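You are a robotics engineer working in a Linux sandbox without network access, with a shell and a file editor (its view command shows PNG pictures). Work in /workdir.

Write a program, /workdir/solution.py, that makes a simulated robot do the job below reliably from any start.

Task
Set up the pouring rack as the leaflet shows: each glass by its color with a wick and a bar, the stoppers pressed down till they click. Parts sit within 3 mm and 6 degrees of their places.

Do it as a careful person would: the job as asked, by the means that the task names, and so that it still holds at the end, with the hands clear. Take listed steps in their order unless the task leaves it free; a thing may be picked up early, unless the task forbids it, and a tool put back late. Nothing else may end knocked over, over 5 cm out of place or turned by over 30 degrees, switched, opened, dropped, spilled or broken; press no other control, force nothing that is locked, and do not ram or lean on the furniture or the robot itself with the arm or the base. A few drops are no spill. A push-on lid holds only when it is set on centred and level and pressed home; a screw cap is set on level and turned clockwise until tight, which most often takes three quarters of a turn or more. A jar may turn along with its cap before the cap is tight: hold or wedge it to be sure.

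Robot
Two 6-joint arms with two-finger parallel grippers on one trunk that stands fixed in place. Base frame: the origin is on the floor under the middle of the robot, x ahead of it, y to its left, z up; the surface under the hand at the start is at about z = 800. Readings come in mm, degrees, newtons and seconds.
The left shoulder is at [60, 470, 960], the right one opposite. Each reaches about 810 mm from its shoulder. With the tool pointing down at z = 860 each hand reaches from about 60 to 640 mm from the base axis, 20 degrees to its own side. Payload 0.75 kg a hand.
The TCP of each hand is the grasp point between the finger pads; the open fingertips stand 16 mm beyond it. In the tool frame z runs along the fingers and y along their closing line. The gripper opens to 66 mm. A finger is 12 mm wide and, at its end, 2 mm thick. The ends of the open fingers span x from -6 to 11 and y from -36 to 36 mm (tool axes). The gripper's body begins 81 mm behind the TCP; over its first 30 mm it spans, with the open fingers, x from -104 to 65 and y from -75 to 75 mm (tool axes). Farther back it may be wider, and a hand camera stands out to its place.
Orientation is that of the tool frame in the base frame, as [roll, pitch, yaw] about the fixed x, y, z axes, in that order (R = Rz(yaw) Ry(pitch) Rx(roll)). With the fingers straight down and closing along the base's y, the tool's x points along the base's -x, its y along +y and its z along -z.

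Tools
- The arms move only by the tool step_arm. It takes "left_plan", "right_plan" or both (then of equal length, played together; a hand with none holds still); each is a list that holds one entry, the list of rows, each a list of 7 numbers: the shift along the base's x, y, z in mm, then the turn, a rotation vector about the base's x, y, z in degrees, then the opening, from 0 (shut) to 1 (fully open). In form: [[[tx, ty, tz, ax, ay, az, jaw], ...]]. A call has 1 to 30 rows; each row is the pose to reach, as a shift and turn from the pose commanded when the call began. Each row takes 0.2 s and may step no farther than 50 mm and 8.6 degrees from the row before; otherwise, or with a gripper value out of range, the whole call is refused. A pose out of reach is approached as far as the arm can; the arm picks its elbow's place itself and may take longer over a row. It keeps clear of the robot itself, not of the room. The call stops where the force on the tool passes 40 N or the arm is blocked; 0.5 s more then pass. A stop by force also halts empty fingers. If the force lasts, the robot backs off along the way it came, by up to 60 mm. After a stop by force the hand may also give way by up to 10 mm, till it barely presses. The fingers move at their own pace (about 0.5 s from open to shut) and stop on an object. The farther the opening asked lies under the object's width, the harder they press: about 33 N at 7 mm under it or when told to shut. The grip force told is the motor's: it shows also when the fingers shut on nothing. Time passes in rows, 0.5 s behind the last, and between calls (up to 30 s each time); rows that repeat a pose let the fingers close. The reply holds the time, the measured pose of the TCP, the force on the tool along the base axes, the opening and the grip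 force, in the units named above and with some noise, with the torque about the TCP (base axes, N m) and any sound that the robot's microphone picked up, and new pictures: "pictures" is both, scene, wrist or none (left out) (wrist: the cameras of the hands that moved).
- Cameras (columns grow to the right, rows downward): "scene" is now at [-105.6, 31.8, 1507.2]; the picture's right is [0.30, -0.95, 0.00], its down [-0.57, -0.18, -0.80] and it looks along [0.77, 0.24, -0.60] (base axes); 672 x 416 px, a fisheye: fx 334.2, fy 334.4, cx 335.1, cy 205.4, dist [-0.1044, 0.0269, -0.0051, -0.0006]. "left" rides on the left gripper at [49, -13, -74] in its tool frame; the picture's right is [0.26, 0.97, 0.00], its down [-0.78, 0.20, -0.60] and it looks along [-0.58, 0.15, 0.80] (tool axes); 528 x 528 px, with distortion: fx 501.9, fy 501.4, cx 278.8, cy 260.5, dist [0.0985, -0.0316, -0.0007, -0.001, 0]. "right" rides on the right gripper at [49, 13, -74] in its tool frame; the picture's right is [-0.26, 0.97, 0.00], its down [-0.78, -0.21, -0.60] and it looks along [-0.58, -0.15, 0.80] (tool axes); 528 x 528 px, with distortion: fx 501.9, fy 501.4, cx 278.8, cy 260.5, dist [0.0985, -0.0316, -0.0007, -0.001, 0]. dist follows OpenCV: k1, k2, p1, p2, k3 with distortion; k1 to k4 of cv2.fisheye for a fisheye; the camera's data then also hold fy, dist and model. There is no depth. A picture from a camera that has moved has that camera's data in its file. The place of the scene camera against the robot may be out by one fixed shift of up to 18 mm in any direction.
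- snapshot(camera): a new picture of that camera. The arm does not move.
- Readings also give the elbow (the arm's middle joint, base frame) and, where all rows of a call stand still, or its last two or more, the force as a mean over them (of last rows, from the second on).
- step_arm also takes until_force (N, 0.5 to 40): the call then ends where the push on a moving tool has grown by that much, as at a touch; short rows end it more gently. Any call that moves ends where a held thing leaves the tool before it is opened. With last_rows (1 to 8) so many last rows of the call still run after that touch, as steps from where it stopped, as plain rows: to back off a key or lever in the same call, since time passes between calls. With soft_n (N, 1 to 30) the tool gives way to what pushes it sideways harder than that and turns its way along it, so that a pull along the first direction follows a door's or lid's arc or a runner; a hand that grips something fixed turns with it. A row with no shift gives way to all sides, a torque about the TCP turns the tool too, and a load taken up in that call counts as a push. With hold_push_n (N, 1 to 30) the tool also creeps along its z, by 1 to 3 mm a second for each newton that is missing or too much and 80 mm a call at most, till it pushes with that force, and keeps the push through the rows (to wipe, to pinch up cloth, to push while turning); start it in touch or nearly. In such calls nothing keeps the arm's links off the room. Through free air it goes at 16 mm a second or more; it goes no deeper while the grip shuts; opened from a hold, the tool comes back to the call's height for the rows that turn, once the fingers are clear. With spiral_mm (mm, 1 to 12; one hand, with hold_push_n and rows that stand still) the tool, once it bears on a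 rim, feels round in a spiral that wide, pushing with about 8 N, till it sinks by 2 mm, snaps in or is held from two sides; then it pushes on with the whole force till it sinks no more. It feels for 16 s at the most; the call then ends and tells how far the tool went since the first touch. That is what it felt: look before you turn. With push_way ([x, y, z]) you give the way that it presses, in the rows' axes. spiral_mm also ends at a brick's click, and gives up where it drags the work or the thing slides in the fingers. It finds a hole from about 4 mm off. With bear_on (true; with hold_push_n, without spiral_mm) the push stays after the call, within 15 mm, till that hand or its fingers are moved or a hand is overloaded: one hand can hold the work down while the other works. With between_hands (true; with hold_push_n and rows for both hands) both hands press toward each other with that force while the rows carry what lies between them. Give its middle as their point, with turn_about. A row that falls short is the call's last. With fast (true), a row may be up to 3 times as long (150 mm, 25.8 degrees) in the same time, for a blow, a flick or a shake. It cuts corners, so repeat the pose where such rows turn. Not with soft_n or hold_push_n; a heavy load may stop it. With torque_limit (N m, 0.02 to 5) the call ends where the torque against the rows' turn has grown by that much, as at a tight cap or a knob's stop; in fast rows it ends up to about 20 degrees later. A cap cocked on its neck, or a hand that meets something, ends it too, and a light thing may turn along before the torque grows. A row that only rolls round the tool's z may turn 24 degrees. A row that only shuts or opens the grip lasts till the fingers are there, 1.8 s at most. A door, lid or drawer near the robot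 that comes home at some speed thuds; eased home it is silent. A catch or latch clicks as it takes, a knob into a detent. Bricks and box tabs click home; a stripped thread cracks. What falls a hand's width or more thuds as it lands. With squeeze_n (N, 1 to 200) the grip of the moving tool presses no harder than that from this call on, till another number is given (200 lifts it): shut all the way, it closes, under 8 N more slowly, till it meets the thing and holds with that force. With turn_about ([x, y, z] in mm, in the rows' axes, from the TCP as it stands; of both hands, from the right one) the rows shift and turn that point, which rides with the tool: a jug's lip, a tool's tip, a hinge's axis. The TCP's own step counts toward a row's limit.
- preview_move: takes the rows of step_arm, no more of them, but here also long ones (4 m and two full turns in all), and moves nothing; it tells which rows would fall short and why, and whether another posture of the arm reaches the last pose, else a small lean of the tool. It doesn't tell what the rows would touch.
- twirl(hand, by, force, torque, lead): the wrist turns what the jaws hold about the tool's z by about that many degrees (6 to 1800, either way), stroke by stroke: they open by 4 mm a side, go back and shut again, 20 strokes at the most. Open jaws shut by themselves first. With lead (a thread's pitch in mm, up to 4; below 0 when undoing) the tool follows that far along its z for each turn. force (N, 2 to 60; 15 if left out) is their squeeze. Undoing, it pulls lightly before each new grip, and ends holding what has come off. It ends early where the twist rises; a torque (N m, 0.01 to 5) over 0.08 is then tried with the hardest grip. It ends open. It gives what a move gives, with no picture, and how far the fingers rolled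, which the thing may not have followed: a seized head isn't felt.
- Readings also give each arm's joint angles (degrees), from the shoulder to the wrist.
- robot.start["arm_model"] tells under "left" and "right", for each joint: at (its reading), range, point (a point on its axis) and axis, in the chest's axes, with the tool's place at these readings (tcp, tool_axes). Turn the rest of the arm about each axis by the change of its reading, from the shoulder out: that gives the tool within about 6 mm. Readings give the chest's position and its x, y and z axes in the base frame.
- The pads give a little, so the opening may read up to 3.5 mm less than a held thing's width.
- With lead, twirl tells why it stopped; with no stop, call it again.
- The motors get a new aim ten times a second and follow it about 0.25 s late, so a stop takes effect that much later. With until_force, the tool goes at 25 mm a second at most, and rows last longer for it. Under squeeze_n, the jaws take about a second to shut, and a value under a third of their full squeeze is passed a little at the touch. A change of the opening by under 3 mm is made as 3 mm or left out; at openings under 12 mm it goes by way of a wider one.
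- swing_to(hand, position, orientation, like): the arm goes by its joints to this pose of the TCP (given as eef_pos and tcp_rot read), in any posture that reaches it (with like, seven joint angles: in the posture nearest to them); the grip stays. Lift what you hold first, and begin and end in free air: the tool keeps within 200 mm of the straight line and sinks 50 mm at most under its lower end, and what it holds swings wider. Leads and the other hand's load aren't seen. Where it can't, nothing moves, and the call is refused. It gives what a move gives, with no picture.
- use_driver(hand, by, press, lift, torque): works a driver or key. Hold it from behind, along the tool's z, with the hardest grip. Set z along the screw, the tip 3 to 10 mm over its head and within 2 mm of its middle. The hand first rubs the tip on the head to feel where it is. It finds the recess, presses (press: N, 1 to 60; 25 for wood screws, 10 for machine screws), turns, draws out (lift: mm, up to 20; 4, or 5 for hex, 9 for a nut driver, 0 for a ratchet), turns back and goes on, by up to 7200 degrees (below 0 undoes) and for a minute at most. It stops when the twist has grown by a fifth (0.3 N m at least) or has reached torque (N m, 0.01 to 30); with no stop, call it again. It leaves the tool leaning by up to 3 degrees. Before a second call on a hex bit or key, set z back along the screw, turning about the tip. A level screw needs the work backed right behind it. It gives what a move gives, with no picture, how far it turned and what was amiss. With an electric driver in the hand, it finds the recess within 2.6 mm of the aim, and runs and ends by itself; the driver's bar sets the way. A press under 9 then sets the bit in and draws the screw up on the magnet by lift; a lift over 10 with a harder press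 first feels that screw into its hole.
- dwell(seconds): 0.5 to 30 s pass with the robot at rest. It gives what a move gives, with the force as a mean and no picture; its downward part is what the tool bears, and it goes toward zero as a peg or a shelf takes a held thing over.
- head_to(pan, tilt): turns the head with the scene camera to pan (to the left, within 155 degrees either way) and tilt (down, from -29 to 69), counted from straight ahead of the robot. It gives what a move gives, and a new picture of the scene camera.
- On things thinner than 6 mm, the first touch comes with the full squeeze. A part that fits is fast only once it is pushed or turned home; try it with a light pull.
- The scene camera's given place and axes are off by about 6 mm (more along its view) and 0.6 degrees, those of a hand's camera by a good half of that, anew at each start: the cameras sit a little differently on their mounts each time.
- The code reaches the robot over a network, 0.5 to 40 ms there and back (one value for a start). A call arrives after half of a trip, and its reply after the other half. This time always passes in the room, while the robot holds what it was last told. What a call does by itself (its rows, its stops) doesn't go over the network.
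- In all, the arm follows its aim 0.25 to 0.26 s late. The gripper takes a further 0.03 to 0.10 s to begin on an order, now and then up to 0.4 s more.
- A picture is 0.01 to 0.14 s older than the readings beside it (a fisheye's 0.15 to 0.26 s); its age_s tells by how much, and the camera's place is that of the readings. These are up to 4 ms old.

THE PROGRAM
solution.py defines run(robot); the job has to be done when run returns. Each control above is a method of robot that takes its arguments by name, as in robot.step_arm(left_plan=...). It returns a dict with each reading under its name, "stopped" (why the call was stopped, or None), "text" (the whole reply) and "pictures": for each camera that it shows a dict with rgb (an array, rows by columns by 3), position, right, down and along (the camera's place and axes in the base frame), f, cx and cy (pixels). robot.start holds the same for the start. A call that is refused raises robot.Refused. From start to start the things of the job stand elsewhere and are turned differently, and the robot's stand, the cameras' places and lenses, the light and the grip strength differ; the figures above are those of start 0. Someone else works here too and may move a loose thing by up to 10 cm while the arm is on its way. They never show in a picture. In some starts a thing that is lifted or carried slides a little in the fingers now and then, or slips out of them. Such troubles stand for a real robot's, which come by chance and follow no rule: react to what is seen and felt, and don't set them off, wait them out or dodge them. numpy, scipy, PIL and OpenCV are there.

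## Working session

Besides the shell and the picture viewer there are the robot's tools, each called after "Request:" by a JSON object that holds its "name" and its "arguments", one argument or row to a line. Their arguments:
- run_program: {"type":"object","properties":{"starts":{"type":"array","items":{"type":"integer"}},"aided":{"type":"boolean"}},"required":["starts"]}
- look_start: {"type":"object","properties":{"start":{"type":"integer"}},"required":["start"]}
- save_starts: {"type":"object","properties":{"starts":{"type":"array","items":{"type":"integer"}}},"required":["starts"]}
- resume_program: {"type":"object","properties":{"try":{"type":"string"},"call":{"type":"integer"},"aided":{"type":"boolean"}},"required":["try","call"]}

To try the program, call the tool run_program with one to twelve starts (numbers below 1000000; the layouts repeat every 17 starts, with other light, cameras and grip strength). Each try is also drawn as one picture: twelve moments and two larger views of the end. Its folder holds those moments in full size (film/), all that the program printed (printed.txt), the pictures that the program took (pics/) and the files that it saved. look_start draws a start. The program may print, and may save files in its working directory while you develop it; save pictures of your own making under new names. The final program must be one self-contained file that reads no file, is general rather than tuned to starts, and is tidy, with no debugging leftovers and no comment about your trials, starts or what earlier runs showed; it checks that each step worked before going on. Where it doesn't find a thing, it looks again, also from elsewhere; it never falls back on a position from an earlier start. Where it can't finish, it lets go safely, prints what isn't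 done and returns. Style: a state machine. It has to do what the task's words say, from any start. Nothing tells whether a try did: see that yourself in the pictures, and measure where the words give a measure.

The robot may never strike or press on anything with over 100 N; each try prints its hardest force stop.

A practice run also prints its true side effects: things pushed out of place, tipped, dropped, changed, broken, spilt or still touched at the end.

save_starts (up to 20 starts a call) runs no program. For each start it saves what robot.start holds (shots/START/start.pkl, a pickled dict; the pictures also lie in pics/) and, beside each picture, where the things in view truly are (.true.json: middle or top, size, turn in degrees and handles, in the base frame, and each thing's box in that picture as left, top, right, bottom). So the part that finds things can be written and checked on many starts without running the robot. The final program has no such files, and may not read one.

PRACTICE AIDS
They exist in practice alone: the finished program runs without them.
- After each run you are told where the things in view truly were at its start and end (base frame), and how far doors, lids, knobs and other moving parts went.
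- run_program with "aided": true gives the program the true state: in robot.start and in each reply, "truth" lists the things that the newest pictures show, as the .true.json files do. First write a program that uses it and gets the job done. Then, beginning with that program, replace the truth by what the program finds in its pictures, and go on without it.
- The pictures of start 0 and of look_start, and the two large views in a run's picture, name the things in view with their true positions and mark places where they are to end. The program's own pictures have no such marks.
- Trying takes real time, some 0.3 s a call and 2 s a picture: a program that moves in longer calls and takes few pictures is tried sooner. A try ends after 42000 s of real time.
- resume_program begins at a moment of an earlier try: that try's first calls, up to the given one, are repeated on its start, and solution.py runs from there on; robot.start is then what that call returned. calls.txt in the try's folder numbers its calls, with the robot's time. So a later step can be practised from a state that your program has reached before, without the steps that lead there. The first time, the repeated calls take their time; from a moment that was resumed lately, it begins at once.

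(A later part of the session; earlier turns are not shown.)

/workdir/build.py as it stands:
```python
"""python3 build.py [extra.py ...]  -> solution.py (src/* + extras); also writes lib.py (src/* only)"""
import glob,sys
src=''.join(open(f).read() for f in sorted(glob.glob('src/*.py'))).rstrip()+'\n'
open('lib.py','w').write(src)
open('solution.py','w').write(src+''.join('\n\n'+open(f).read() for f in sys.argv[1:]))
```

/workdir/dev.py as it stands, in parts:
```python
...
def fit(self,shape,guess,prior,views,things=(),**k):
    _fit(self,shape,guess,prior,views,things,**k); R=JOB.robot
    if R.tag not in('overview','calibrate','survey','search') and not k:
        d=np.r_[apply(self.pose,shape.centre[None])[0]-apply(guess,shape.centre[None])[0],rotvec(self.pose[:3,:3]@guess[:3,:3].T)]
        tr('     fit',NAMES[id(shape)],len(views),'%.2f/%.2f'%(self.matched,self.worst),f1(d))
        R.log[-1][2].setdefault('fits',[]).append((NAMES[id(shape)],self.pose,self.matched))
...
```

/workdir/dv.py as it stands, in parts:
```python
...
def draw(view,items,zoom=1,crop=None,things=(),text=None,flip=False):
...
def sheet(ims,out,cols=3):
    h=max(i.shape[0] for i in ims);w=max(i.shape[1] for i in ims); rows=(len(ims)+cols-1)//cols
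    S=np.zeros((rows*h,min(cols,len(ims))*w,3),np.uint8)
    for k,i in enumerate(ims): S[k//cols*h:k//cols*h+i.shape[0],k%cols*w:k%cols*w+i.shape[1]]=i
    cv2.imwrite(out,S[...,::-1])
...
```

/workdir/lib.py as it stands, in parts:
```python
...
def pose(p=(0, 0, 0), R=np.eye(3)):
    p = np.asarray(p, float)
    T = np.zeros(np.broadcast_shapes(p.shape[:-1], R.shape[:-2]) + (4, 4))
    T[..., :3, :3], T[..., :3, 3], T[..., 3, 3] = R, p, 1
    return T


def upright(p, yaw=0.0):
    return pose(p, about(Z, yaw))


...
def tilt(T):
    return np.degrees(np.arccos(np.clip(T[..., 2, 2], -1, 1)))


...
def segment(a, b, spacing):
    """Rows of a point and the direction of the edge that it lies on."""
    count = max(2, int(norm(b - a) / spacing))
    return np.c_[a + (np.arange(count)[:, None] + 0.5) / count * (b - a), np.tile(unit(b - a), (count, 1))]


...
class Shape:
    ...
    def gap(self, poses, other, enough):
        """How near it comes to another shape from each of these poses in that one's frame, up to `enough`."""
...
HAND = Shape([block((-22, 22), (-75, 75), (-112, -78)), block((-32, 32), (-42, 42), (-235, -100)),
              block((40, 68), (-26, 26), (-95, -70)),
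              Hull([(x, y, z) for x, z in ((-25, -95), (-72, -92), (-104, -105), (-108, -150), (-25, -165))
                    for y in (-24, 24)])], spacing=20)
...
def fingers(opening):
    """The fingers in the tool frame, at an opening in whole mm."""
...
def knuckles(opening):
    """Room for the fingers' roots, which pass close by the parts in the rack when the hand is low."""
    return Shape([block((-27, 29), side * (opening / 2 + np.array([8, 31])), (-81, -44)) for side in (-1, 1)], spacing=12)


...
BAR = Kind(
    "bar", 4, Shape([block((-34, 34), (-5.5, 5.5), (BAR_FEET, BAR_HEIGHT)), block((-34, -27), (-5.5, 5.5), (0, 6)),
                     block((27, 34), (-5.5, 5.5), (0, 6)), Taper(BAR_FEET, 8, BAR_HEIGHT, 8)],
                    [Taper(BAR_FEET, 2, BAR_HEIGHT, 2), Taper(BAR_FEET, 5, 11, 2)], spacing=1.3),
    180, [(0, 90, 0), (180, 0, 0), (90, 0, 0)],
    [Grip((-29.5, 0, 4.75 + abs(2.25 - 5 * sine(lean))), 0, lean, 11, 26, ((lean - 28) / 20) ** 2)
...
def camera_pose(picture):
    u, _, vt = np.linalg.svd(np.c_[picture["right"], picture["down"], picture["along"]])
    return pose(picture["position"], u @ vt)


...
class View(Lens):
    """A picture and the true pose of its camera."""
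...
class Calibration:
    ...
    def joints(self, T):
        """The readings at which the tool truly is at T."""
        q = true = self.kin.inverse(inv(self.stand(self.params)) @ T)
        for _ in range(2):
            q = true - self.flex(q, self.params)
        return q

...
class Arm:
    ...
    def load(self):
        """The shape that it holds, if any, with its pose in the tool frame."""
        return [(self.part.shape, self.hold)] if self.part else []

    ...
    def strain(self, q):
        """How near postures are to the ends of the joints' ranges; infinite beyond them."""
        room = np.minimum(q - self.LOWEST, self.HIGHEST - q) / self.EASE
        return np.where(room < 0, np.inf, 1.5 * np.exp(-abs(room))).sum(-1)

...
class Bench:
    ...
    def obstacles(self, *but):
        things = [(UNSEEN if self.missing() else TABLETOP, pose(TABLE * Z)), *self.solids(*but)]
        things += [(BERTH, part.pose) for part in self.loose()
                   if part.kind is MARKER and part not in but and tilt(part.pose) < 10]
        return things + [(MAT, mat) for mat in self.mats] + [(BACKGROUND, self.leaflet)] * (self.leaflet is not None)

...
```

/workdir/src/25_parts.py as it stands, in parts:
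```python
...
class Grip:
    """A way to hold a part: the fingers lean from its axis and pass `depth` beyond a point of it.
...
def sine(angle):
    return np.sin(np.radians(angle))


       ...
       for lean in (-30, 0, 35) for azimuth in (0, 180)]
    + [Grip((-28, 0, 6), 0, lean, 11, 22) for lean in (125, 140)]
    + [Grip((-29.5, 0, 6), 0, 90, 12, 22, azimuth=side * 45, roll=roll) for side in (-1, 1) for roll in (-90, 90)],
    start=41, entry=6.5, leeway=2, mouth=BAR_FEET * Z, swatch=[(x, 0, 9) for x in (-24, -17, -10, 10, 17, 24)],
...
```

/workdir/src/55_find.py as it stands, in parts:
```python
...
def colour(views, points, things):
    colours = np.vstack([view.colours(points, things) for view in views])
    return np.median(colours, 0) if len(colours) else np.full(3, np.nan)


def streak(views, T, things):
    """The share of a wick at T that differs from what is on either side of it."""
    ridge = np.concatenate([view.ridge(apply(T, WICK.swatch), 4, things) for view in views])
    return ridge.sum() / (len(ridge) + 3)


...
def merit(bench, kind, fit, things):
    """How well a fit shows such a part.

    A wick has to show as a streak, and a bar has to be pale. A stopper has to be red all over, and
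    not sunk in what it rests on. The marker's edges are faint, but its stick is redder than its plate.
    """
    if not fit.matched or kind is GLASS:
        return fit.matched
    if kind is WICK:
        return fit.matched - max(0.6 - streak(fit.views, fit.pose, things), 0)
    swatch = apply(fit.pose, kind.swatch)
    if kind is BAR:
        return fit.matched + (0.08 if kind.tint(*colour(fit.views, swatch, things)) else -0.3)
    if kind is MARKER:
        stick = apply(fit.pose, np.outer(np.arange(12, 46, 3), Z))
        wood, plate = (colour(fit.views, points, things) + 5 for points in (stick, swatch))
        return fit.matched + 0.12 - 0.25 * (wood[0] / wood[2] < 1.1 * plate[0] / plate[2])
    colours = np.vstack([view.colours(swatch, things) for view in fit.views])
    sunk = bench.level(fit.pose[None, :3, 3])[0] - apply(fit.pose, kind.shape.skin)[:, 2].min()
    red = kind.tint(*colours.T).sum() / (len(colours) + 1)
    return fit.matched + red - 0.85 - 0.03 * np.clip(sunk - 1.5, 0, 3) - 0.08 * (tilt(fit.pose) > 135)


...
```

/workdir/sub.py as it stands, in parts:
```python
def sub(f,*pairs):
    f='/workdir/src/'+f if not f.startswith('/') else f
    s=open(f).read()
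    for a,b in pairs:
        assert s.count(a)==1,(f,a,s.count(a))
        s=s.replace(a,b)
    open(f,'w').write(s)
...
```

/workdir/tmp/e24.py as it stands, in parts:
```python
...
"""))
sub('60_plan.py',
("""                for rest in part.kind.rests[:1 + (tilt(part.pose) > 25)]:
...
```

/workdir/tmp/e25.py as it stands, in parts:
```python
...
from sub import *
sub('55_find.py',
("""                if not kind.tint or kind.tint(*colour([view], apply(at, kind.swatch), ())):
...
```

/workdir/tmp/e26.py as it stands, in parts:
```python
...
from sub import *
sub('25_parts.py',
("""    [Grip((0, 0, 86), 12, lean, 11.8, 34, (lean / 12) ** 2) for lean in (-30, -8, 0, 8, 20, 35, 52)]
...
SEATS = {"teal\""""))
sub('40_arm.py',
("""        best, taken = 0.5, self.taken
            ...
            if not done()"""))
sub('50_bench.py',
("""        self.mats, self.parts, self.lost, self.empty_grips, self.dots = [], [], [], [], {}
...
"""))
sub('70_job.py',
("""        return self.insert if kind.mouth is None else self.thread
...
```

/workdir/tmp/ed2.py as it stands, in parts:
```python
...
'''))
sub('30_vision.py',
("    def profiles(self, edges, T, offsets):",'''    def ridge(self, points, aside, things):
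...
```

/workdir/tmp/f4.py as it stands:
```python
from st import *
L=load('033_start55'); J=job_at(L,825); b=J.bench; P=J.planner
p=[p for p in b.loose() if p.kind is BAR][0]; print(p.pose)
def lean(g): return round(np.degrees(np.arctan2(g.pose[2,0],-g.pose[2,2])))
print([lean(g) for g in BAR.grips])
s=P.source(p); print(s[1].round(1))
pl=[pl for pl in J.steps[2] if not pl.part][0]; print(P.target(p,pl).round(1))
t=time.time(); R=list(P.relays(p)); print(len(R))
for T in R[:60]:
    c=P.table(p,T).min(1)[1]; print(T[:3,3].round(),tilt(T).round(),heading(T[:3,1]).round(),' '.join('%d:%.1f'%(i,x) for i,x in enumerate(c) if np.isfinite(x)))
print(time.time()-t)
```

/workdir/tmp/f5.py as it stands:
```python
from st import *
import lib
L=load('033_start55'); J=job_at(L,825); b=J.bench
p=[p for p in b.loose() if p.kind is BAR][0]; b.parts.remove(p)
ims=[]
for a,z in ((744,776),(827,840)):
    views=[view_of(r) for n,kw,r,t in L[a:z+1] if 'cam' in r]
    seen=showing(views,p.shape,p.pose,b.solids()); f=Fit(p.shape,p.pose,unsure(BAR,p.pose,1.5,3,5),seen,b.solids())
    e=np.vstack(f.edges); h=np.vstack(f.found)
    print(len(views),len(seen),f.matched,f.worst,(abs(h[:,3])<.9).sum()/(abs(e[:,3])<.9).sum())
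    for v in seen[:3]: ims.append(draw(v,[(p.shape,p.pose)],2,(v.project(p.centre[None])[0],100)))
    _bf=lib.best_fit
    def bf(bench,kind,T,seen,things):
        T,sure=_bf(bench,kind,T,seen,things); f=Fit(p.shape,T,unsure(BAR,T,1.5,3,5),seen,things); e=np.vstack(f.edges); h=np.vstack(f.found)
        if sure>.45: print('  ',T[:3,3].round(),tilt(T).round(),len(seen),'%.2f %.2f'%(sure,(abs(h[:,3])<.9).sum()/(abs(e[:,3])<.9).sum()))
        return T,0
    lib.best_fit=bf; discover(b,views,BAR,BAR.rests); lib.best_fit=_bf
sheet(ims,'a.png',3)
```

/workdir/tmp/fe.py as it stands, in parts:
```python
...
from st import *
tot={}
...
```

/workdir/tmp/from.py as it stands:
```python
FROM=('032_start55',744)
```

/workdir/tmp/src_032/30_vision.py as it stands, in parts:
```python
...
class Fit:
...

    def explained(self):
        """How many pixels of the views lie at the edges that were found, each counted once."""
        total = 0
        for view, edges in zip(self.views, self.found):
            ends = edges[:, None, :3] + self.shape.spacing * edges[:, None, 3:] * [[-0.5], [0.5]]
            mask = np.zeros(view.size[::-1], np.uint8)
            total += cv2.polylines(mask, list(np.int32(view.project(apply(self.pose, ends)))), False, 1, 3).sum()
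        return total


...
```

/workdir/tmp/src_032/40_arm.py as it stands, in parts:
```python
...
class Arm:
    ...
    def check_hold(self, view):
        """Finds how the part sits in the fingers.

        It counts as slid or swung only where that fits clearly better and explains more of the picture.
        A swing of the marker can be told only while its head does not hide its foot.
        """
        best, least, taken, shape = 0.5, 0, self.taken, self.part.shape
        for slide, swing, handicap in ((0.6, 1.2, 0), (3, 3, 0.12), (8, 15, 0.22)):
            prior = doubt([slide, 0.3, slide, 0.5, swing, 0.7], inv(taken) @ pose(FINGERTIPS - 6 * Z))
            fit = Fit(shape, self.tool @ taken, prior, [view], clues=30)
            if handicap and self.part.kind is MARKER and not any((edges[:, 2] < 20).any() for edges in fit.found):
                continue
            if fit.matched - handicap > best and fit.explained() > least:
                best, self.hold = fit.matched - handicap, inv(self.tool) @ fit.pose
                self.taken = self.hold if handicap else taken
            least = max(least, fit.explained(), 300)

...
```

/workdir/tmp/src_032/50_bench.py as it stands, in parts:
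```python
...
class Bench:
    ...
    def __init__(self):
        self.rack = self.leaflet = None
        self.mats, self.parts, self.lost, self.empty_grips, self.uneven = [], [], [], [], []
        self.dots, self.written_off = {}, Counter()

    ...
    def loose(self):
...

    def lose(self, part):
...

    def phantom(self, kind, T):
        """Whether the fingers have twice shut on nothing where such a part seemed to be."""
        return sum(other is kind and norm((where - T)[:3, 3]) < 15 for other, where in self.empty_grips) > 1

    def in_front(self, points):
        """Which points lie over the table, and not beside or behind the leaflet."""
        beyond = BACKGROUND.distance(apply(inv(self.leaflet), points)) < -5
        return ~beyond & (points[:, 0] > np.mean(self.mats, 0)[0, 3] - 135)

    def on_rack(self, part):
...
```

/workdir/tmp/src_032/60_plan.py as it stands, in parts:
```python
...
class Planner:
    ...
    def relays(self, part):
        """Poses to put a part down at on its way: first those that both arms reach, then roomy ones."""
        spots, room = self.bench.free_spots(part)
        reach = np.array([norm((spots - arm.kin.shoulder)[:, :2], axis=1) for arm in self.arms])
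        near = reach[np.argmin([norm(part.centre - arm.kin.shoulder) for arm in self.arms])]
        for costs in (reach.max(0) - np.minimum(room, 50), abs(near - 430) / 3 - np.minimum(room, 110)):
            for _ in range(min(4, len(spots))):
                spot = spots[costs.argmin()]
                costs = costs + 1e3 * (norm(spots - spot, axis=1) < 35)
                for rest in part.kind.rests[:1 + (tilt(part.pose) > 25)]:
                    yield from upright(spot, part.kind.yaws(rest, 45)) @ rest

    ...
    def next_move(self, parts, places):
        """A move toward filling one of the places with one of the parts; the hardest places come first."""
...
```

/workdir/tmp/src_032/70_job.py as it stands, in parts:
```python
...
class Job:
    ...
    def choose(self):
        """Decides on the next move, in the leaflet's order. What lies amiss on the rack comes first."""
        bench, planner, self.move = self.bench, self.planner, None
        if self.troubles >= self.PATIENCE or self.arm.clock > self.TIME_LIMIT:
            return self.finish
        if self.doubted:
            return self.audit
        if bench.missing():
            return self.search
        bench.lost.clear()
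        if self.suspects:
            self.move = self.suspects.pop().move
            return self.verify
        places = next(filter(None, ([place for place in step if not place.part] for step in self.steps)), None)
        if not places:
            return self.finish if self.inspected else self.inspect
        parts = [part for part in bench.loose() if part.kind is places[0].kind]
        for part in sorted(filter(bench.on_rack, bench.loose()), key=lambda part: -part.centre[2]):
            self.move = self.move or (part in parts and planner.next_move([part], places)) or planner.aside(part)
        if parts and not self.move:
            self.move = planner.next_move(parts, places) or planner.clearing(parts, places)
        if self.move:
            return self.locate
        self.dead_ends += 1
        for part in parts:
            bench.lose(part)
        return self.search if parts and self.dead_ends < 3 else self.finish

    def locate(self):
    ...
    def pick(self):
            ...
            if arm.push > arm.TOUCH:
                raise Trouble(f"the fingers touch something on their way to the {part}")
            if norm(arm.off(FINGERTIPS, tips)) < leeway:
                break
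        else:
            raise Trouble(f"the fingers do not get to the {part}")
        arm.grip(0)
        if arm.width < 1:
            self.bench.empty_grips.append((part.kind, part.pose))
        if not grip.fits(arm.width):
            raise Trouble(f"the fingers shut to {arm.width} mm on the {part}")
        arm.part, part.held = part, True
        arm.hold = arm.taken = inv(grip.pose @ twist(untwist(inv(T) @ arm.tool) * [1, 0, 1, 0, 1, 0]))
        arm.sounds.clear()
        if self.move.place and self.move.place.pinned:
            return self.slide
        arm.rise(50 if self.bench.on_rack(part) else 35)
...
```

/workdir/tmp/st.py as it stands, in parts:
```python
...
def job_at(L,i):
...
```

View /workdir/tmp/a.png

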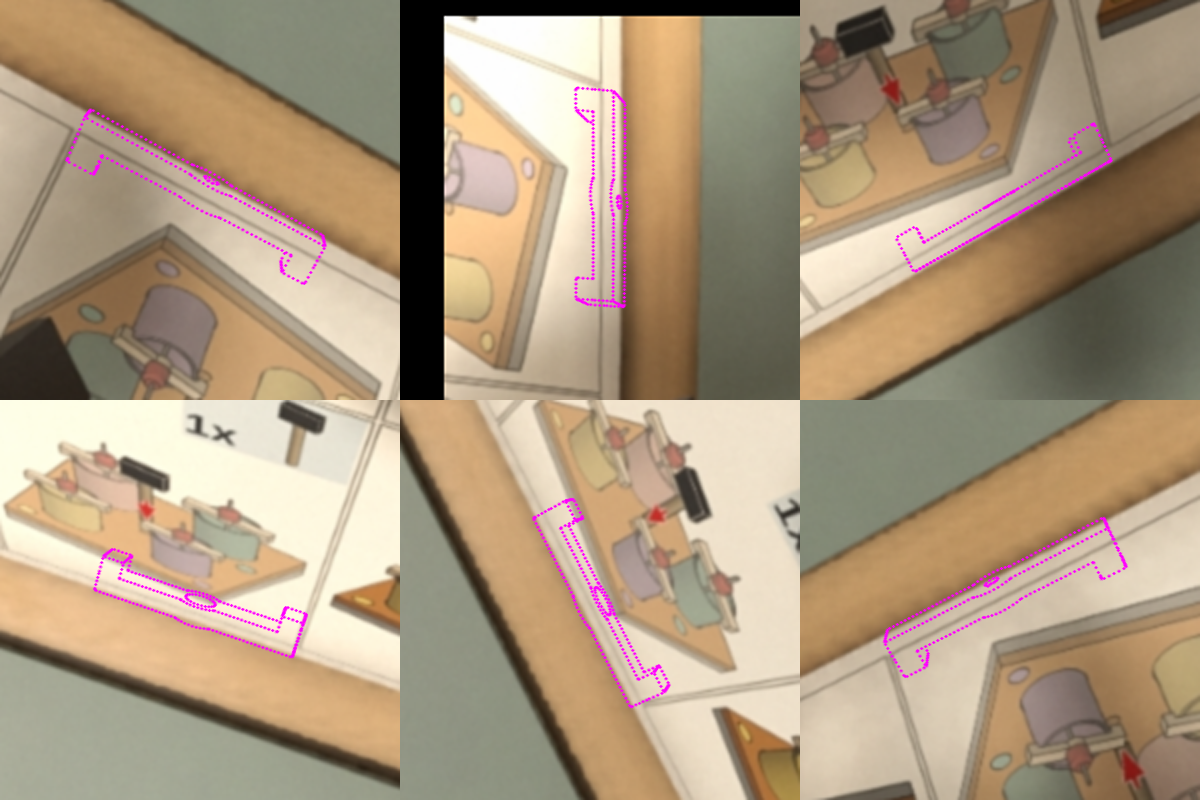

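```bash
cd /workdir; export OMP_NUM_THREADS=1 OPENBLAS_NUM_THREADS=1; python3 - <<'E'
from sub import *
sub('30_vision.py',("""    def explained(self):""",'''    def share(self, picks):
        """The share that was found of those edges that a test picks."""
        found, edges = (sum(picks(rows).sum() for rows in lists) for lists in (self.found, self.edges))
        return found / max(edges, 1)

    def explained(self):'''))
sub('40_arm.py',("""and not any((edges[:, 2] < 20).any() for edges in fit.found):""","""and not fit.share(lambda edges: edges[:, 2] < 20):"""))
sub('55_find.py',("""        return fit.matched + (0.08 if kind.tint(*colour(fit.views, swatch, things)) else -0.3)
""","""        ends = fit.share(lambda edges: abs(edges[:, 3]) < 0.9) + 0.1 * (abs(fit.pose[2, 1]) < 0.7)
        return min(fit.matched, ends) + (0.08 if kind.tint(*colour(fit.views, swatch, things)) else -0.3)
"""),
("""    A wick has to show as a streak, and a bar has to be pale. A stopper has to be red all over, and
    not sunk in what it rests on. The marker's edges are faint, but its stick is redder than its plate.
""","""    A wick has to show as a streak. A bar has to be pale and to show its ends, the more so on its side,
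    as any two lines match its length. A stopper has to be red all over, and not sunk in what it rests
    on. The marker's edges are faint, but its stick is redder than its plate.
"""))
sub('50_bench.py',("self.empty_grips, self.uneven","self.let_downs, self.uneven"),
('''"""Whether the fingers have twice shut on nothing where such a part seemed to be."""''','''"""Whether such a part has twice seemed to be there and was not to be had."""'''),
("in self.empty_grips)","in self.let_downs)"))
sub('70_job.py',("self.bench.empty_grips.append(","self.bench.let_downs.append("),
("""        for part in parts:
            bench.lose(part)
        return self.search if parts and self.dead_ends < 3 else self.finish""","""        for part in parts:
            bench.let_downs.append((part.kind, part.pose))
            bench.lose(part)
        return self.search if parts and self.dead_ends < 4 else self.finish"""))
E
python3 build.py rec.py dev.py tmp/from.py exp_from.py; cd tmp; sed -i 's/if sure>.45/if sure>.55/' f5.py; python3 f5.py; tail -8 b1.py; python3 b1.py 029_start60 029_start45 029_start62 029_start61 029_start54 032_start54 032_start66
```

```text
14 3 0.5364806866952789 0.44308943089430897 0.2815126050420168
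   [371.  60. 808.] 0.0 5 0.90 0.72
   [371.  60. 808.] 0.0 5 0.90 0.72
   [370.  60. 808.] 0.0 5 0.88 0.70
7 7 0.5014611338398597 0.29411764705882354 0.2783018867924528
   [ 504. -205.  811.] 107.0 4 0.61 0.55
   [ 483. -485.  819.] 177.0 3 0.96 0.85
   [ 483. -485.  820.] 177.0 4 0.94 0.82
   [ 568. -536.  801.] 81.0 2 0.67 0.59
        for p,c in got:
            if not true(kind,p.pose): out+=f' FALSE{p.centre}t{tilt(p.pose):.0f}v{c[3]}'
            elif kind is STOPPER and abs(tilt(p.pose)-true(kind,p.pose)[0][2])>30: out+=f' TILT{tilt(p.pose):.0f}'
        if len(good)<kind.count: out+=f' MISS{kind.count-len(good)}'
    return out
if __name__=='__main__':
    with Pool(2) as P:
        for o in P.imap(one,sys.argv[1:]): print(o,flush=True)
9_start60 23v 18s | g 0.90 0.00 | b 0.88 0.00 | s 1.00 0.00 | m 1.01 0.16 | w 0.81 0.00
9_start45 25v 27s | g 0.89 0.00 | b 0.83 0.00 | s 0.94 0.00 | m 0.00 0.48 MISS1 | w 0.83 0.00
9_start62 25v 20s | g 0.89 0.00 | b 0.82 0.00 | s 0.88 0.00 | m 0.81 0.00 | w 0.88 0.00
9_start61 24v 57s | g 0.84 0.00 | b 0.86 0.00 | s 0.73 0.58 | m 0.90 0.00 | w 0.78 0.00
9_start54 25v 22s | g 0.93 0.00 | b 0.84 0.00 | s 0.88 0.00 | m 0.86 0.00 | w 0.80 0.00
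2_start54 26v 24s | g 0.92 0.00 | b 0.84 0.00 | s 0.92 0.00 | m 0.97 0.00 | w 0.82 0.00
2_start66 26v 33s | g 0.86 0.00 | b 0.85 0.00 | s 0.80 0.00 | m 1.00 0.00 | w 0.69 0.04
```

Request:
{"name": "resume_program", "arguments": {
  "try": "032_start55",
  "call": 744,
  "aided": true
}}

```text
start 55: the program ran to its end; ended at 3174 s after 701 calls; force stops 0; side effects: none; picture: runs/034_start55/film.png
truly, at the start (base frame, mm): pouring rack middle [430.0, -130.0, 814.0], turned -90.0 degrees; pink votive glass middle [491.0, 39.0, 841.0], turned -77.0 degrees; votive wick middle [357.0, 277.0, 857.0], turned -87.0 degrees; wick bar middle [474.0, -272.0, 811.0], turned -52.0 degrees; teal votive glass middle [502.0, 310.0, 841.0], turned 89.0 degrees; votive wick middle [361.0, 199.0, 857.0], turned -87.0 degrees; wick bar middle [475.0, -355.0, 814.0], turned 0.0 degrees; yellow votive glass middle [459.0, 126.0, 841.0], turned -87.0 degrees; votive wick middle [364.0, 121.0, 857.0], turned -87.0 degrees; wick bar middle [511.0, -424.0, 814.0], turned 137.0 degrees; purple votive glass middle [451.0, 220.0, 841.0], turned -106.0 degrees; votive wick middle [368.0, 43.0, 857.0], turned -87.0 degrees; wick bar middle [475.0, -475.0, 814.0], turned 0.0 degrees; scent marker middle [389.0, -431.0, 857.0], turned -38.0 degrees; wick stopper middle [337.0, -482.0, 815.0], turned 115.0 degrees; glass board middle [412.0, 162.0, 804.0], turned -87.0 degrees
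truly, at the end (base frame, mm): pouring rack middle [430.0, -130.0, 814.0], turned -90.0 degrees; pink votive glass middle [479.0, -82.0, 849.0], turned -124.0 degrees; wick bar middle [478.0, -82.0, 882.0], turned -91.0 degrees; teal votive glass middle [478.0, -177.0, 849.0], turned -150.0 degrees; wick bar middle [382.0, -82.0, 882.0], turned -90.0 degrees; yellow votive glass middle [383.0, -82.0, 849.0], turned -87.0 degrees; wick bar middle [383.0, -178.0, 882.0], turned -90.0 degrees; purple votive glass middle [383.0, -178.0, 849.0], turned -45.0 degrees; wick bar middle [477.0, -500.0, 814.0], turned 2.0 degrees; scent marker middle [389.0, -431.0, 857.0], turned -38.0 degrees; wick stopper middle [315.0, -338.0, 807.0], turned 154.0 degrees; wick stopper middle [464.0, -375.0, 815.0], turned -156.0 degrees; wick stopper middle [394.0, -554.0, 815.0], turned -70.0 degrees; bar board middle [430.0, -420.0, 810.0], turned -90.0 degrees; glass board middle [412.0, 162.0, 804.0], turned -87.0 degrees
pick: the fingers shut to 0.0 mm on the teal bar
pick: the fingers shut to 0.0 mm on the teal bar
Not done: bar of the teal seat, stopper of the teal seat, stopper of the pink seat, stopper of the purple seat, stopper of the yellow seat, marker
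```

```bash
cd /workdir/tmp; grep -v "fit \|hold@\|lower off" ../runs/034_start55/trace.txt | cut -c1-170 | head -110
```

```text
choose@744
search@744
   cpu 33
choose@805
locate@805 yellow bar right w11 lean 24 from [371.  61. 814.] tilt 0.0 to bar of the yellow seat
pick@810
   close_in off [-0.7 0.0 -0.4] rot [0.0 -0.1 -0.4] F 2.21 q [ 68.  48.  63. -21.  62. -95.]
carry@820
thread@827
   close_in off [0.8 -0.8 -0.7] rot [0.4 -0.1 0.7] F 2.26 q [ 38.  16.  96.  28.  55. 120.]
slide@836
   close_in off [0.2 -0.5 -0.4] rot [0.1 -0.1 -0.8] F 1.87 q [ 38.  18. 100.  29.  48. 119.]
   close_in off [-1.2 0.5 -0.0] rot [-0.1 -0.1 0.3] F 1.62 q [ 37.  19.  99.  29.  49. 118.]
seat@848
release@848
verify@850
choose@855
   cpu 140
search@855
choose@872
   cpu 133
search@872
   cpu 116
choose@916
   cpu 126
search@916
   cpu 126
choose@989
   cpu 20
locate@989 teal bar right w12 lean 45 from [ 331. -690.  808.] tilt 94.0 to [366. 100. 842.]
pick@994
   close_in off [-0.1 0.3 0.5] rot [-0.4 -0.4 -0.0] F 1.57 q [-28.  46.  79. -17.  96. -15.]
TROUBLE pick 1002 the fingers shut to 0.0 mm on the teal bar
recover@1002
choose@1004
   cpu 20
locate@1004 teal bar right w12 lean 45 from [ 330. -691.  807.] tilt 95.0 to [ 460. -316.  842.]
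choose@1010
search@1010
   cpu 54
choose@1052
   cpu 18
locate@1052 teal bar right w12 lean 45 from [ 330. -690.  808.] tilt 94.0 to [366. 100. 842.]
choose@1057
   cpu 18
locate@1057 teal bar right w11 lean 140 from [ 328. -690.  806.] tilt 175.0 to [ 490. -376.  842.]
choose@1063
search@1063
   cpu 63
choose@1105
   cpu 42
locate@1105 stopper right w16 lean -15 from [ 343. -467.  816.] tilt 0.0 to [ 470. -360.  808.]
pick@1111
   close_in off [0.5 -0.1 0.3] rot [-0.0 -0.6 -0.1] F 2.3 q [ -16.    4.  137.   29.   41. -105.]
carry@1121
insert@1121
   close_in off [0.3 -0.0 -0.8] rot [-0.2 0.2 0.2] F 2.07 q [   8.   32.   90.   11.   73. -155.]
seat@1130
release@1132
choose@1134
   cpu 22
locate@1134 teal bar right w12 lean 45 from [ 328. -690.  808.] tilt 94.0 to [366. 100. 842.]
   cpu 12
choose@1140
search@1140
   cpu 72
choose@1181
   cpu 45
locate@1181 stopper right w16 lean -15 from [ 325. -415.  808.] tilt 0.0 to [ 400. -540.  808.]
pick@1186
   close_in off [-0.3 0.9 -0.4] rot [0.7 -0.7 0.5] F 2.36 q [  8.  -5. 150.  -1.  20.  17.]
carry@1196
insert@1196
   close_in off [-0.3 0.4 -0.4] rot [-0.1 0.2 -0.4] F 4.39 q [ -20.   21.  109.   13.   65. -154.]
seat@1204
release@1207
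choose@1209
   cpu 21
locate@1209 teal bar right w12 lean 45 from [ 326. -690.  808.] tilt 95.0 to [366. 100. 842.]
pick@1215
   close_in off [0.4 0.4 -0.1] rot [-0.4 -0.5 0.4] F 1.59 q [-28.  41.  85. -17.  90. -15.]
TROUBLE pick 1223 the fingers shut to 0.0 mm on the teal bar
recover@1223
choose@1225
search@1225
   cpu 448
choose@1443
finish@1443
```

```bash
cd /workdir/tmp; export OMP_NUM_THREADS=1 OPENBLAS_NUM_THREADS=1; sed -i "s/033_start55/034_start55/; s/job_at(L,825)/job_at(L,854)/; s/R\[:60\]/R[:0]/" f4.py; cat >> f4.py <<'E'
arm=J.arms[1]; T=p.pose
for gi in (12,13):
  g=BAR.grips[gi]
  for turn in BAR.turns:
    tool=T@turn@g.pose; q=arm.cal.joints(tool); print(gi,q.round(),arm.strain(q),tool[:3,2].round(2),tool[:3,0].round(2))
    for nm,sh in (('hand',HAND),('fing',fingers(round(g.opening))),('kn',knuckles(round(g.opening)))):
        print('   ',nm,[round(sh.gap((inv(W)@tool)[None],o,30)[0]) for o,W in b.obstacles()])
E
python3 f4.py; python3 v.py 034_start55 990-999 3 400
```

```text
[[   1.      0.04    0.    483.53]
 [   0.04   -1.      0.03 -484.84]
 [   0.     -0.03   -1.    820.47]
 [   0.      0.      0.      1.  ]]
[0, 12, 24, 35, 42, 52, -30, -30, 0, 0, 35, 35, 125, 140, 45, 45, 45, 45]
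[[inf inf inf inf inf inf inf inf inf inf inf inf inf inf inf inf inf inf]
 [inf inf inf inf inf inf inf inf inf inf inf inf inf inf inf inf inf inf]]
[[inf inf inf inf inf inf inf inf inf inf inf inf inf inf inf inf inf inf]
 [3.  1.7 1.2 1.2 1.5 2.4 inf inf inf inf inf inf inf inf inf inf inf inf]]
96
0.005400419235229492
12 [ -13.   16.  149.  164.   41. -168.] inf [ 0.82  0.06 -0.57] [-0.57  0.   -0.82]
    hand [9, 30, 30, 30, 30, 30, -7, 30, 30, 30, 2, 30, 30, 30, 30, 30, 30, 30, 30, 30, -4, 30, 2, 30]
    fing [10, 30, 30, 30, 30, 30, 30, 30, 30, 30, 13, 30, 30, 30, 30, 30, 30, 6, 30, 18, 6, 30, 2, 30]
    kn [26, 30, 30, 30, 30, 30, 24, 30, 30, 30, 13, 30, 30, 30, 30, 30, 30, 30, 30, 30, 6, 30, 18, 30]
12 [ -4.  80.  12.  -0. 143. 175.] inf [-0.82 -0.02 -0.58] [ 0.57  0.05 -0.82]
    hand [11, 30, 30, 30, 30, 30, 30, 30, 30, 30, 30, 30, 30, 30, 30, 30, 30, 30, 30, 30, 30, 30, 30, -73]
    fing [10, 30, 30, 30, 30, 30, 30, 30, 30, 30, 30, 30, 30, 30, 30, 30, 30, 6, 30, 14, 30, 30, 2, 0]
    kn [27, 30, 30, 30, 30, 30, 30, 30, 30, 30, 30, 30, 30, 30, 30, 30, 30, 30, 30, 30, 30, 30, 30, -7]
13 [ -12.   10.  141.  140.   14. -141.] inf [ 0.64  0.05 -0.76] [-0.76 -0.01 -0.65]
    hand [30, 30, 30, 30, 30, 30, 11, 30, 30, 30, -9, 30, 30, 30, 30, 30, 30, 30, 30, 30, -9, 30, 30, 30]
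    fing [11, 30, 30, 30, 30, 30, 30, 30, 30, 30, 15, 30, 30, 30, 30, 30, 30, 6, 30, 17, 9, 30, 3, 30]
    kn [30, 30, 30, 30, 30, 30, 30, 30, 30, 30, 14, 30, 30, 30, 30, 30, 30, 30, 30, 30, 8, 30, 30, 30]
13 [ -5.  62.  41.   2. 117. 177.] inf [-0.64 -0.   -0.77] [ 0.77  0.06 -0.64]
    hand [30, 30, 30, 30, 30, 30, 30, 30, 30, 30, 30, 30, 30, 30, 30, 30, 30, 30, 30, 30, 30, 30, 30, -23]
    fing [11, 30, 30, 30, 30, 30, 30, 30, 30, 30, 30, 30, 30, 30, 30, 30, 30, 6, 30, 14, 30, 30, 3, 21]
    kn [30, 30, 30, 30, 30, 30, 30, 30, 30, 30, 30, 30, 30, 30, 30, 30, 30, 30, 30, 30, 30, 30, 30, 16]
```

View /workdir/tmp/a.png

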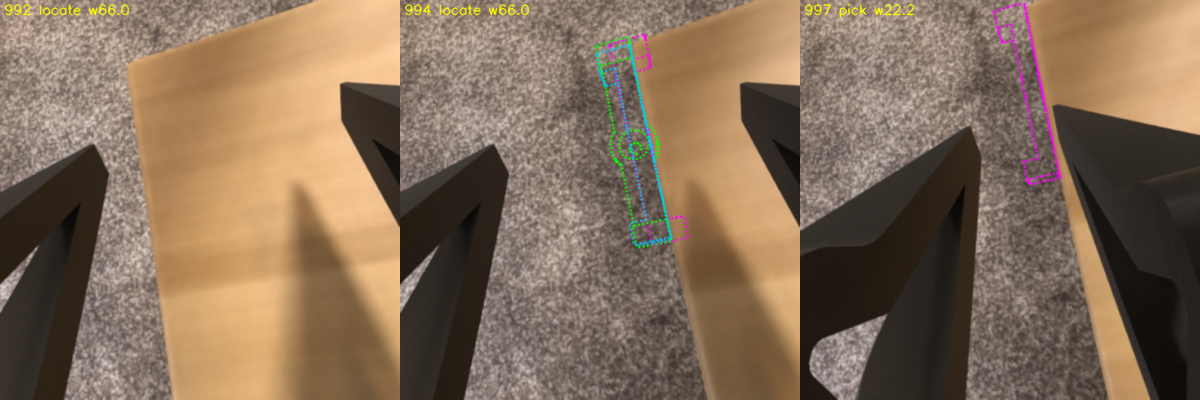

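```bash
cd /workdir/tmp; export OMP_NUM_THREADS=1 OPENBLAS_NUM_THREADS=1; cat > f6.py <<'E'
from st import *
ims=[]
for run in ('029_start39','029_start45','029_start55','029_start57','029_start60','029_start61'):
    L=load(run); r=[r for n,kw,r,t in L if n=='head_to'][0]; p=r['pictures']['scene']; v=View(p,camera_pose(p))
    B=[r['bench'] for n,kw,r,t in L if 'bench' in r][0]; m=B['mats']; print(run,m[0][:2,3].round(),m[1][:2,3].round(),B['rack'][:2,3].round())
    x=np.mean(m,0)[0,3]-135; a=np.array([x,m[1][1,3]-260,800]); c=np.array([x,m[0][1,3]+260,800])
    e=np.vstack([segment(a,c,8),segment(a,a+300*X,8),segment(c,c+300*X,8)])
    ims.append(draw(v,[(e,np.eye(4))]))
sheet(ims,'a.png',2)
E
python3 f6.py
```

```text
029_start39 [435. 312.] [ 431. -294.] [433.  20.]
029_start45 [427. 236.] [ 437. -335.] [403. -48.]
029_start55 [413. 178.] [ 436. -405.] [ 433. -115.]
029_start57 [410. 217.] [ 423. -361.] [419. -78.]
029_start60 [427. 231.] [ 458. -352.] [450. -69.]
029_start61 [418. 285.] [ 423. -323.] [433. -25.]
```

View /workdir/tmp/a.png

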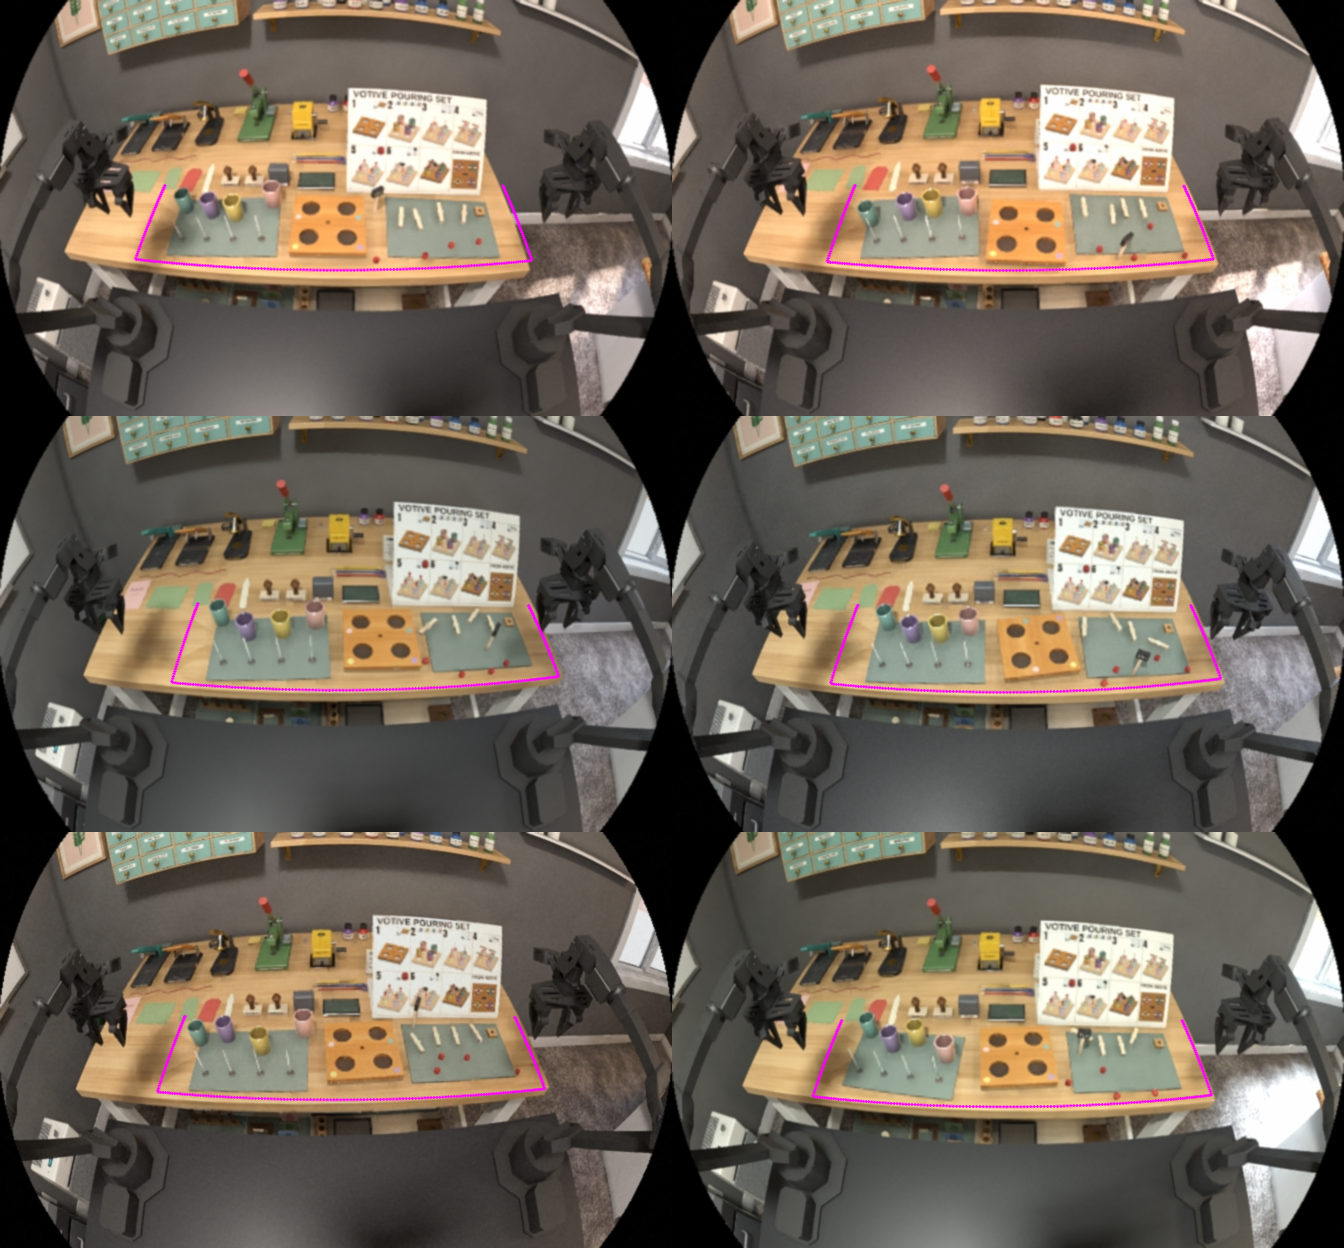

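```bash
cd /workdir; export OMP_NUM_THREADS=1 OPENBLAS_NUM_THREADS=1; python3 - <<'E'
from sub import *
sub('50_bench.py',("""        return ~beyond & (points[:, 0] > np.mean(self.mats, 0)[0, 3] - 135)
""","""        corner = np.mean(self.mats, 0)[0, 3] - 135, self.mats[1][1, 3] - 260
        return ~beyond & (points[:, :2] > corner).all(1)
"""))
sub('25_parts.py',("""    + [Grip((-28, 0, 6), 0, lean, 11, 22) for lean in (125, 140)]
    + [Grip((-29.5, 0, 6), 0, 90, 12, 22, azimuth=side * 45, roll=roll) for side in (-1, 1) for roll in (-90, 90)],""",
"""    + [Grip((-28, 0, 9.5 - 4.5 * abs(sine(lean))), 0, lean, 11, 22) for lean in (125, 140, 160, 180, 205)]
    + [Grip((-29.5, 0, 6), depth, 90, 12, 22, azimuth=side * azimuth, roll=roll)
       for side in (-1, 1) for azimuth, depth in ((45, 0), (85, 3)) for roll in (-90, 90)],"""))
sub('60_plan.py',("""part.kind.rests[:1 + (tilt(part.pose) > 25)]""","""part.kind.rests if tilt(part.pose) > 25 else part.kind.rests[:1]"""))
E
python3 build.py rec.py dev.py tmp/from.py exp_from.py; cd tmp; cat > f7.py <<'E'
from st import *
L=load('034_start55'); J=job_at(L,854); b=J.bench; P=J.planner
p=[p for p in b.loose() if p.kind is BAR][0]; T0=p.pose
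pl=[pl for pl in J.steps[2] if not pl.part][0]
def lean(g): return round(np.degrees(np.arctan2(g.pose[2,0],-g.pose[2,2])))
for rest in (2,3):
  p.pose=upright([*T0[:2,3],808],2)@BAR.rests[rest]
  for k in range(4):
    t=time.time(); m=P.next_move([p],[pl])
    if not m: print('none'); break
    print(rest,m.arm.side,BAR.grips.index(m.grip),lean(m.grip),m.to[:3,3].round(),tilt(m.to).round(),m.place,'%.0fs'%(time.time()-t))
    if m.place: break
    p.pose=m.to
E
python3 f7.py
```

```text
2 right 16 -155 [ 460. -310.  820.] 180.0 None 40s
2 right 13 140 [ 490. -376.  842.] 90.0 None 41s
2 right 3 35 [ 483. -163.  876.] 0.0 bar of the teal seat 0s
3 right 24 45 [360. 106. 842.] 90.0 None 41s
3 right 4 42 [ 483. -163.  876.] 0.0 bar of the teal seat 0s
```

```bash
cd /workdir; echo "FROM=('034_start55',854)" > tmp/from.py; python3 build.py rec.py dev.py tmp/from.py exp_from.py; sed -n 850,857p runs/034_start55/calls.txt; head -3 runs/034_start55/calls.txt; cd tmp; python3 - <<'E'
from st import *
L=load('034_start55')
for i in range(848,858): print(i,L[i][0],L[i][3],'bench' in L[i][2] and [(k,pl) for (k,T,s),pl in zip(L[i][2]['bench']['parts'],L[i][2]['bench']['placed']) if k=='bar'])
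E
```

```text
850 1441.1 s step_arm
851 1442.5 s step_arm
852 1444.2 s step_arm
853 1444.3 s snapshot
854 1446.0 s step_arm
855 1446.1 s snapshot
856 1480.6 s step_arm
857 1482.1 s step_arm
1 4.6 s step_arm
2 5.7 s step_arm
3 8.7 s step_arm
848 step_arm slide [('bar', True), ('bar', True), ('bar', False)]
849 step_arm release False
850 step_arm release [('bar', True), ('bar', True), ('bar', True), ('bar', False)]
851 step_arm verify False
852 step_arm verify False
853 snapshot verify False
854 step_arm verify False
855 snapshot verify [('bar', True), ('bar', True), ('bar', True)]
856 step_arm search False
857 step_arm search False
```

Request:
{"name": "resume_program", "arguments": {
  "try": "034_start55",
  "call": 854,
  "aided": true
}}

```text
start 55: the program ran to its end; ended at 2091 s after 377 calls; force stops 0; side effects: none; picture: runs/035_start55/film.png
truly, at the start (base frame, mm): pouring rack middle [430.0, -130.0, 814.0], turned -90.0 degrees; pink votive glass middle [491.0, 39.0, 841.0], turned -77.0 degrees; votive wick middle [357.0, 277.0, 857.0], turned -87.0 degrees; wick bar middle [474.0, -272.0, 811.0], turned -52.0 degrees; teal votive glass middle [502.0, 310.0, 841.0], turned 89.0 degrees; votive wick middle [361.0, 199.0, 857.0], turned -87.0 degrees; wick bar middle [475.0, -355.0, 814.0], turned 0.0 degrees; yellow votive glass middle [459.0, 126.0, 841.0], turned -87.0 degrees; votive wick middle [364.0, 121.0, 857.0], turned -87.0 degrees; wick bar middle [511.0, -424.0, 814.0], turned 137.0 degrees; purple votive glass middle [451.0, 220.0, 841.0], turned -106.0 degrees; votive wick middle [368.0, 43.0, 857.0], turned -87.0 degrees; wick bar middle [475.0, -475.0, 814.0], turned 0.0 degrees; scent marker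 middle [389.0, -431.0, 857.0], turned -38.0 degrees; wick stopper middle [337.0, -482.0, 815.0], turned 115.0 degrees; glass board middle [412.0, 162.0, 804.0], turned -87.0 degrees
truly, at the end (base frame, mm): pouring rack middle [430.0, -130.0, 814.0], turned -90.0 degrees; pink votive glass middle [479.0, -82.0, 849.0], turned -124.0 degrees; wick bar middle [479.0, -81.0, 882.0], turned -91.0 degrees; teal votive glass middle [478.0, -177.0, 849.0], turned -150.0 degrees; wick bar middle [382.0, -81.0, 882.0], turned -90.0 degrees; yellow votive glass middle [383.0, -82.0, 849.0], turned -87.0 degrees; wick bar middle [381.0, -178.0, 882.0], turned -90.0 degrees; purple votive glass middle [382.0, -178.0, 849.0], turned -45.0 degrees; wick bar middle [478.0, -177.0, 882.0], turned 90.0 degrees; scent marker middle [431.0, -129.0, 866.0], turned -89.0 degrees; bar board middle [430.0, -420.0, 810.0], turned -90.0 degrees; glass board middle [412.0, 162.0, 804.0], turned -87.0 degrees
The rack is set up.
```

```bash
cd /workdir/tmp; grep -v "fit " ../runs/035_start55/trace.txt | cut -c1-150 | head -56; python3 fe.py 035_start55
```

```text
choose@854
   cpu 44
locate@854 teal bar right w11 lean 180 from [ 484. -485.  814.] tilt 178.0 to [ 460. -310.  820.]
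pick@859
   close_in off [0.1 -0.3 0.7] rot [0.2 -0.9 0.3] F 1.74 q [ -7.  20. 110.   5.  49.  -5.]
   hold@869 [-0.7 -0.1 -1.0 0.0 1.7 0.5] w 10.2 
carry@869
insert@869
   close_in off [-0.5 -0.2 1.3] rot [-0.1 0.3 0.1] F 1.65 q [  14.   27.   98.    6.   57. -117.]
   hold@876 [-0.5 -0.1 -0.9 0.1 0.8 0.3] w 10.2 
   lower off [-0.7 0.3 -0.9] dF 3.5
seat@877
release@878
choose@880
   cpu 44
locate@880 teal bar right w11 lean 140 from [ 460. -310.  815.] tilt 179.0 to [ 490. -376.  842.]
pick@885
   close_in off [1.6 -0.8 -0.2] rot [0.1 -0.2 0.4] F 1.64 q [   1.   44.   77.   33.   89. -137.]
   hold@895 [1.5 -0.1 -1.1 0.1 -1.1 0.2] w 10.2 
carry@895
insert@895
   close_in off [0.2 -0.4 0.5] rot [0.3 -0.2 -0.3] F 1.8 q [-13.  29. 100.  58.  74.  56.]
   hold@903 [1.5 -0.1 -1.1 0.1 -1.1 0.1] w 10.2 
   lower off [1.5 -0.7 -0.1] dF 0.1
seat@904
release@904
choose@906
locate@906 teal bar right w11 lean 35 from [ 489. -369.  842.] tilt 90.0 to bar of the teal seat
pick@912
   close_in off [-0.1 -0.2 -0.3] rot [0.1 -0.4 -0.5] F 1.79 q [ 30.  40.  81. -40.  94. 136.]
   hold@922 [-0.2 -0.0 0.3 -0.0 0.2 -0.1] w 10.2 
carry@922
   hold@925 [-0.1 -0.0 0.2 0.0 0.3 -0.1] w 10.2 
   hold@927 [-0.1 -0.0 0.3 0.0 0.1 -0.1] w 10.2 
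thread@927
   close_in off [0.7 -0.4 -1.0] rot [0.1 -0.5 -0.4] F 1.69 q [16. 21. 93. 43. 60. 94.]
   hold@933 [-0.1 -0.0 0.3 -0.0 0.3 -0.1] w 10.2 
   lower off [1.6 -0.9 0.5] dF 0.5
slide@936
   close_in off [-0.3 -0.2 0.6] rot [-0.0 0.0 -0.4] F 1.92 q [16. 24. 95. 45. 57. 90.]
   lower off [0.2 -0.6 0.6] dF 0.2
seat@942
release@942
verify@944
choose@949
locate@949 yellow stopper right w16 lean 12 from [ 321. -324.  809.] tilt 1.0 to stopper of the yellow seat
pick@956
   close_in off [0.6 -0.6 0.4] rot [0.3 -0.3 0.2] F 2.04 q [  30.    2.  142.   -9.   27. -134.]
   hold@966 [0.5 0.1 -0.4 0.0 -0.5 0.0] w 12.0 
carry@966
   hold@971 [0.6 0.1 -0.4 0.0 -0.5 0.0] w 12.0 
   hold@973 [0.6 0.1 -0.4 0.0 -0.5 0.0] w 12.0 
thread@973
   close_in off [-0.1 -0.5 0.5] rot [0.2 0.3 0.3] F 1.9 q [ 45.  24.  80.  14.  67. 136.]
   hold@979 [0.6 0.1 -0.4 0.0 -0.6 0.0] w 12.0 
   lower off [1.4 -0.1 -0.9] dF 0.6
55  g:1.0,0.0,1.0,1.0 w:0.0,1.0,1.0,0.0 b:1.0/1.0,1.4/1.0,1.0/1.4,1.0/0.0 s:1.0/0.0,0.0/1.0,1.0/0.0,0.0/0.0 m:1.4
{'glass': [0.87, 0.0], 'wick': [0.71, 0.5], 'bar': [1.12, 1.0], 'stopper': [0.71, 0.5], 'marker': [1.41, 0.0]}
```

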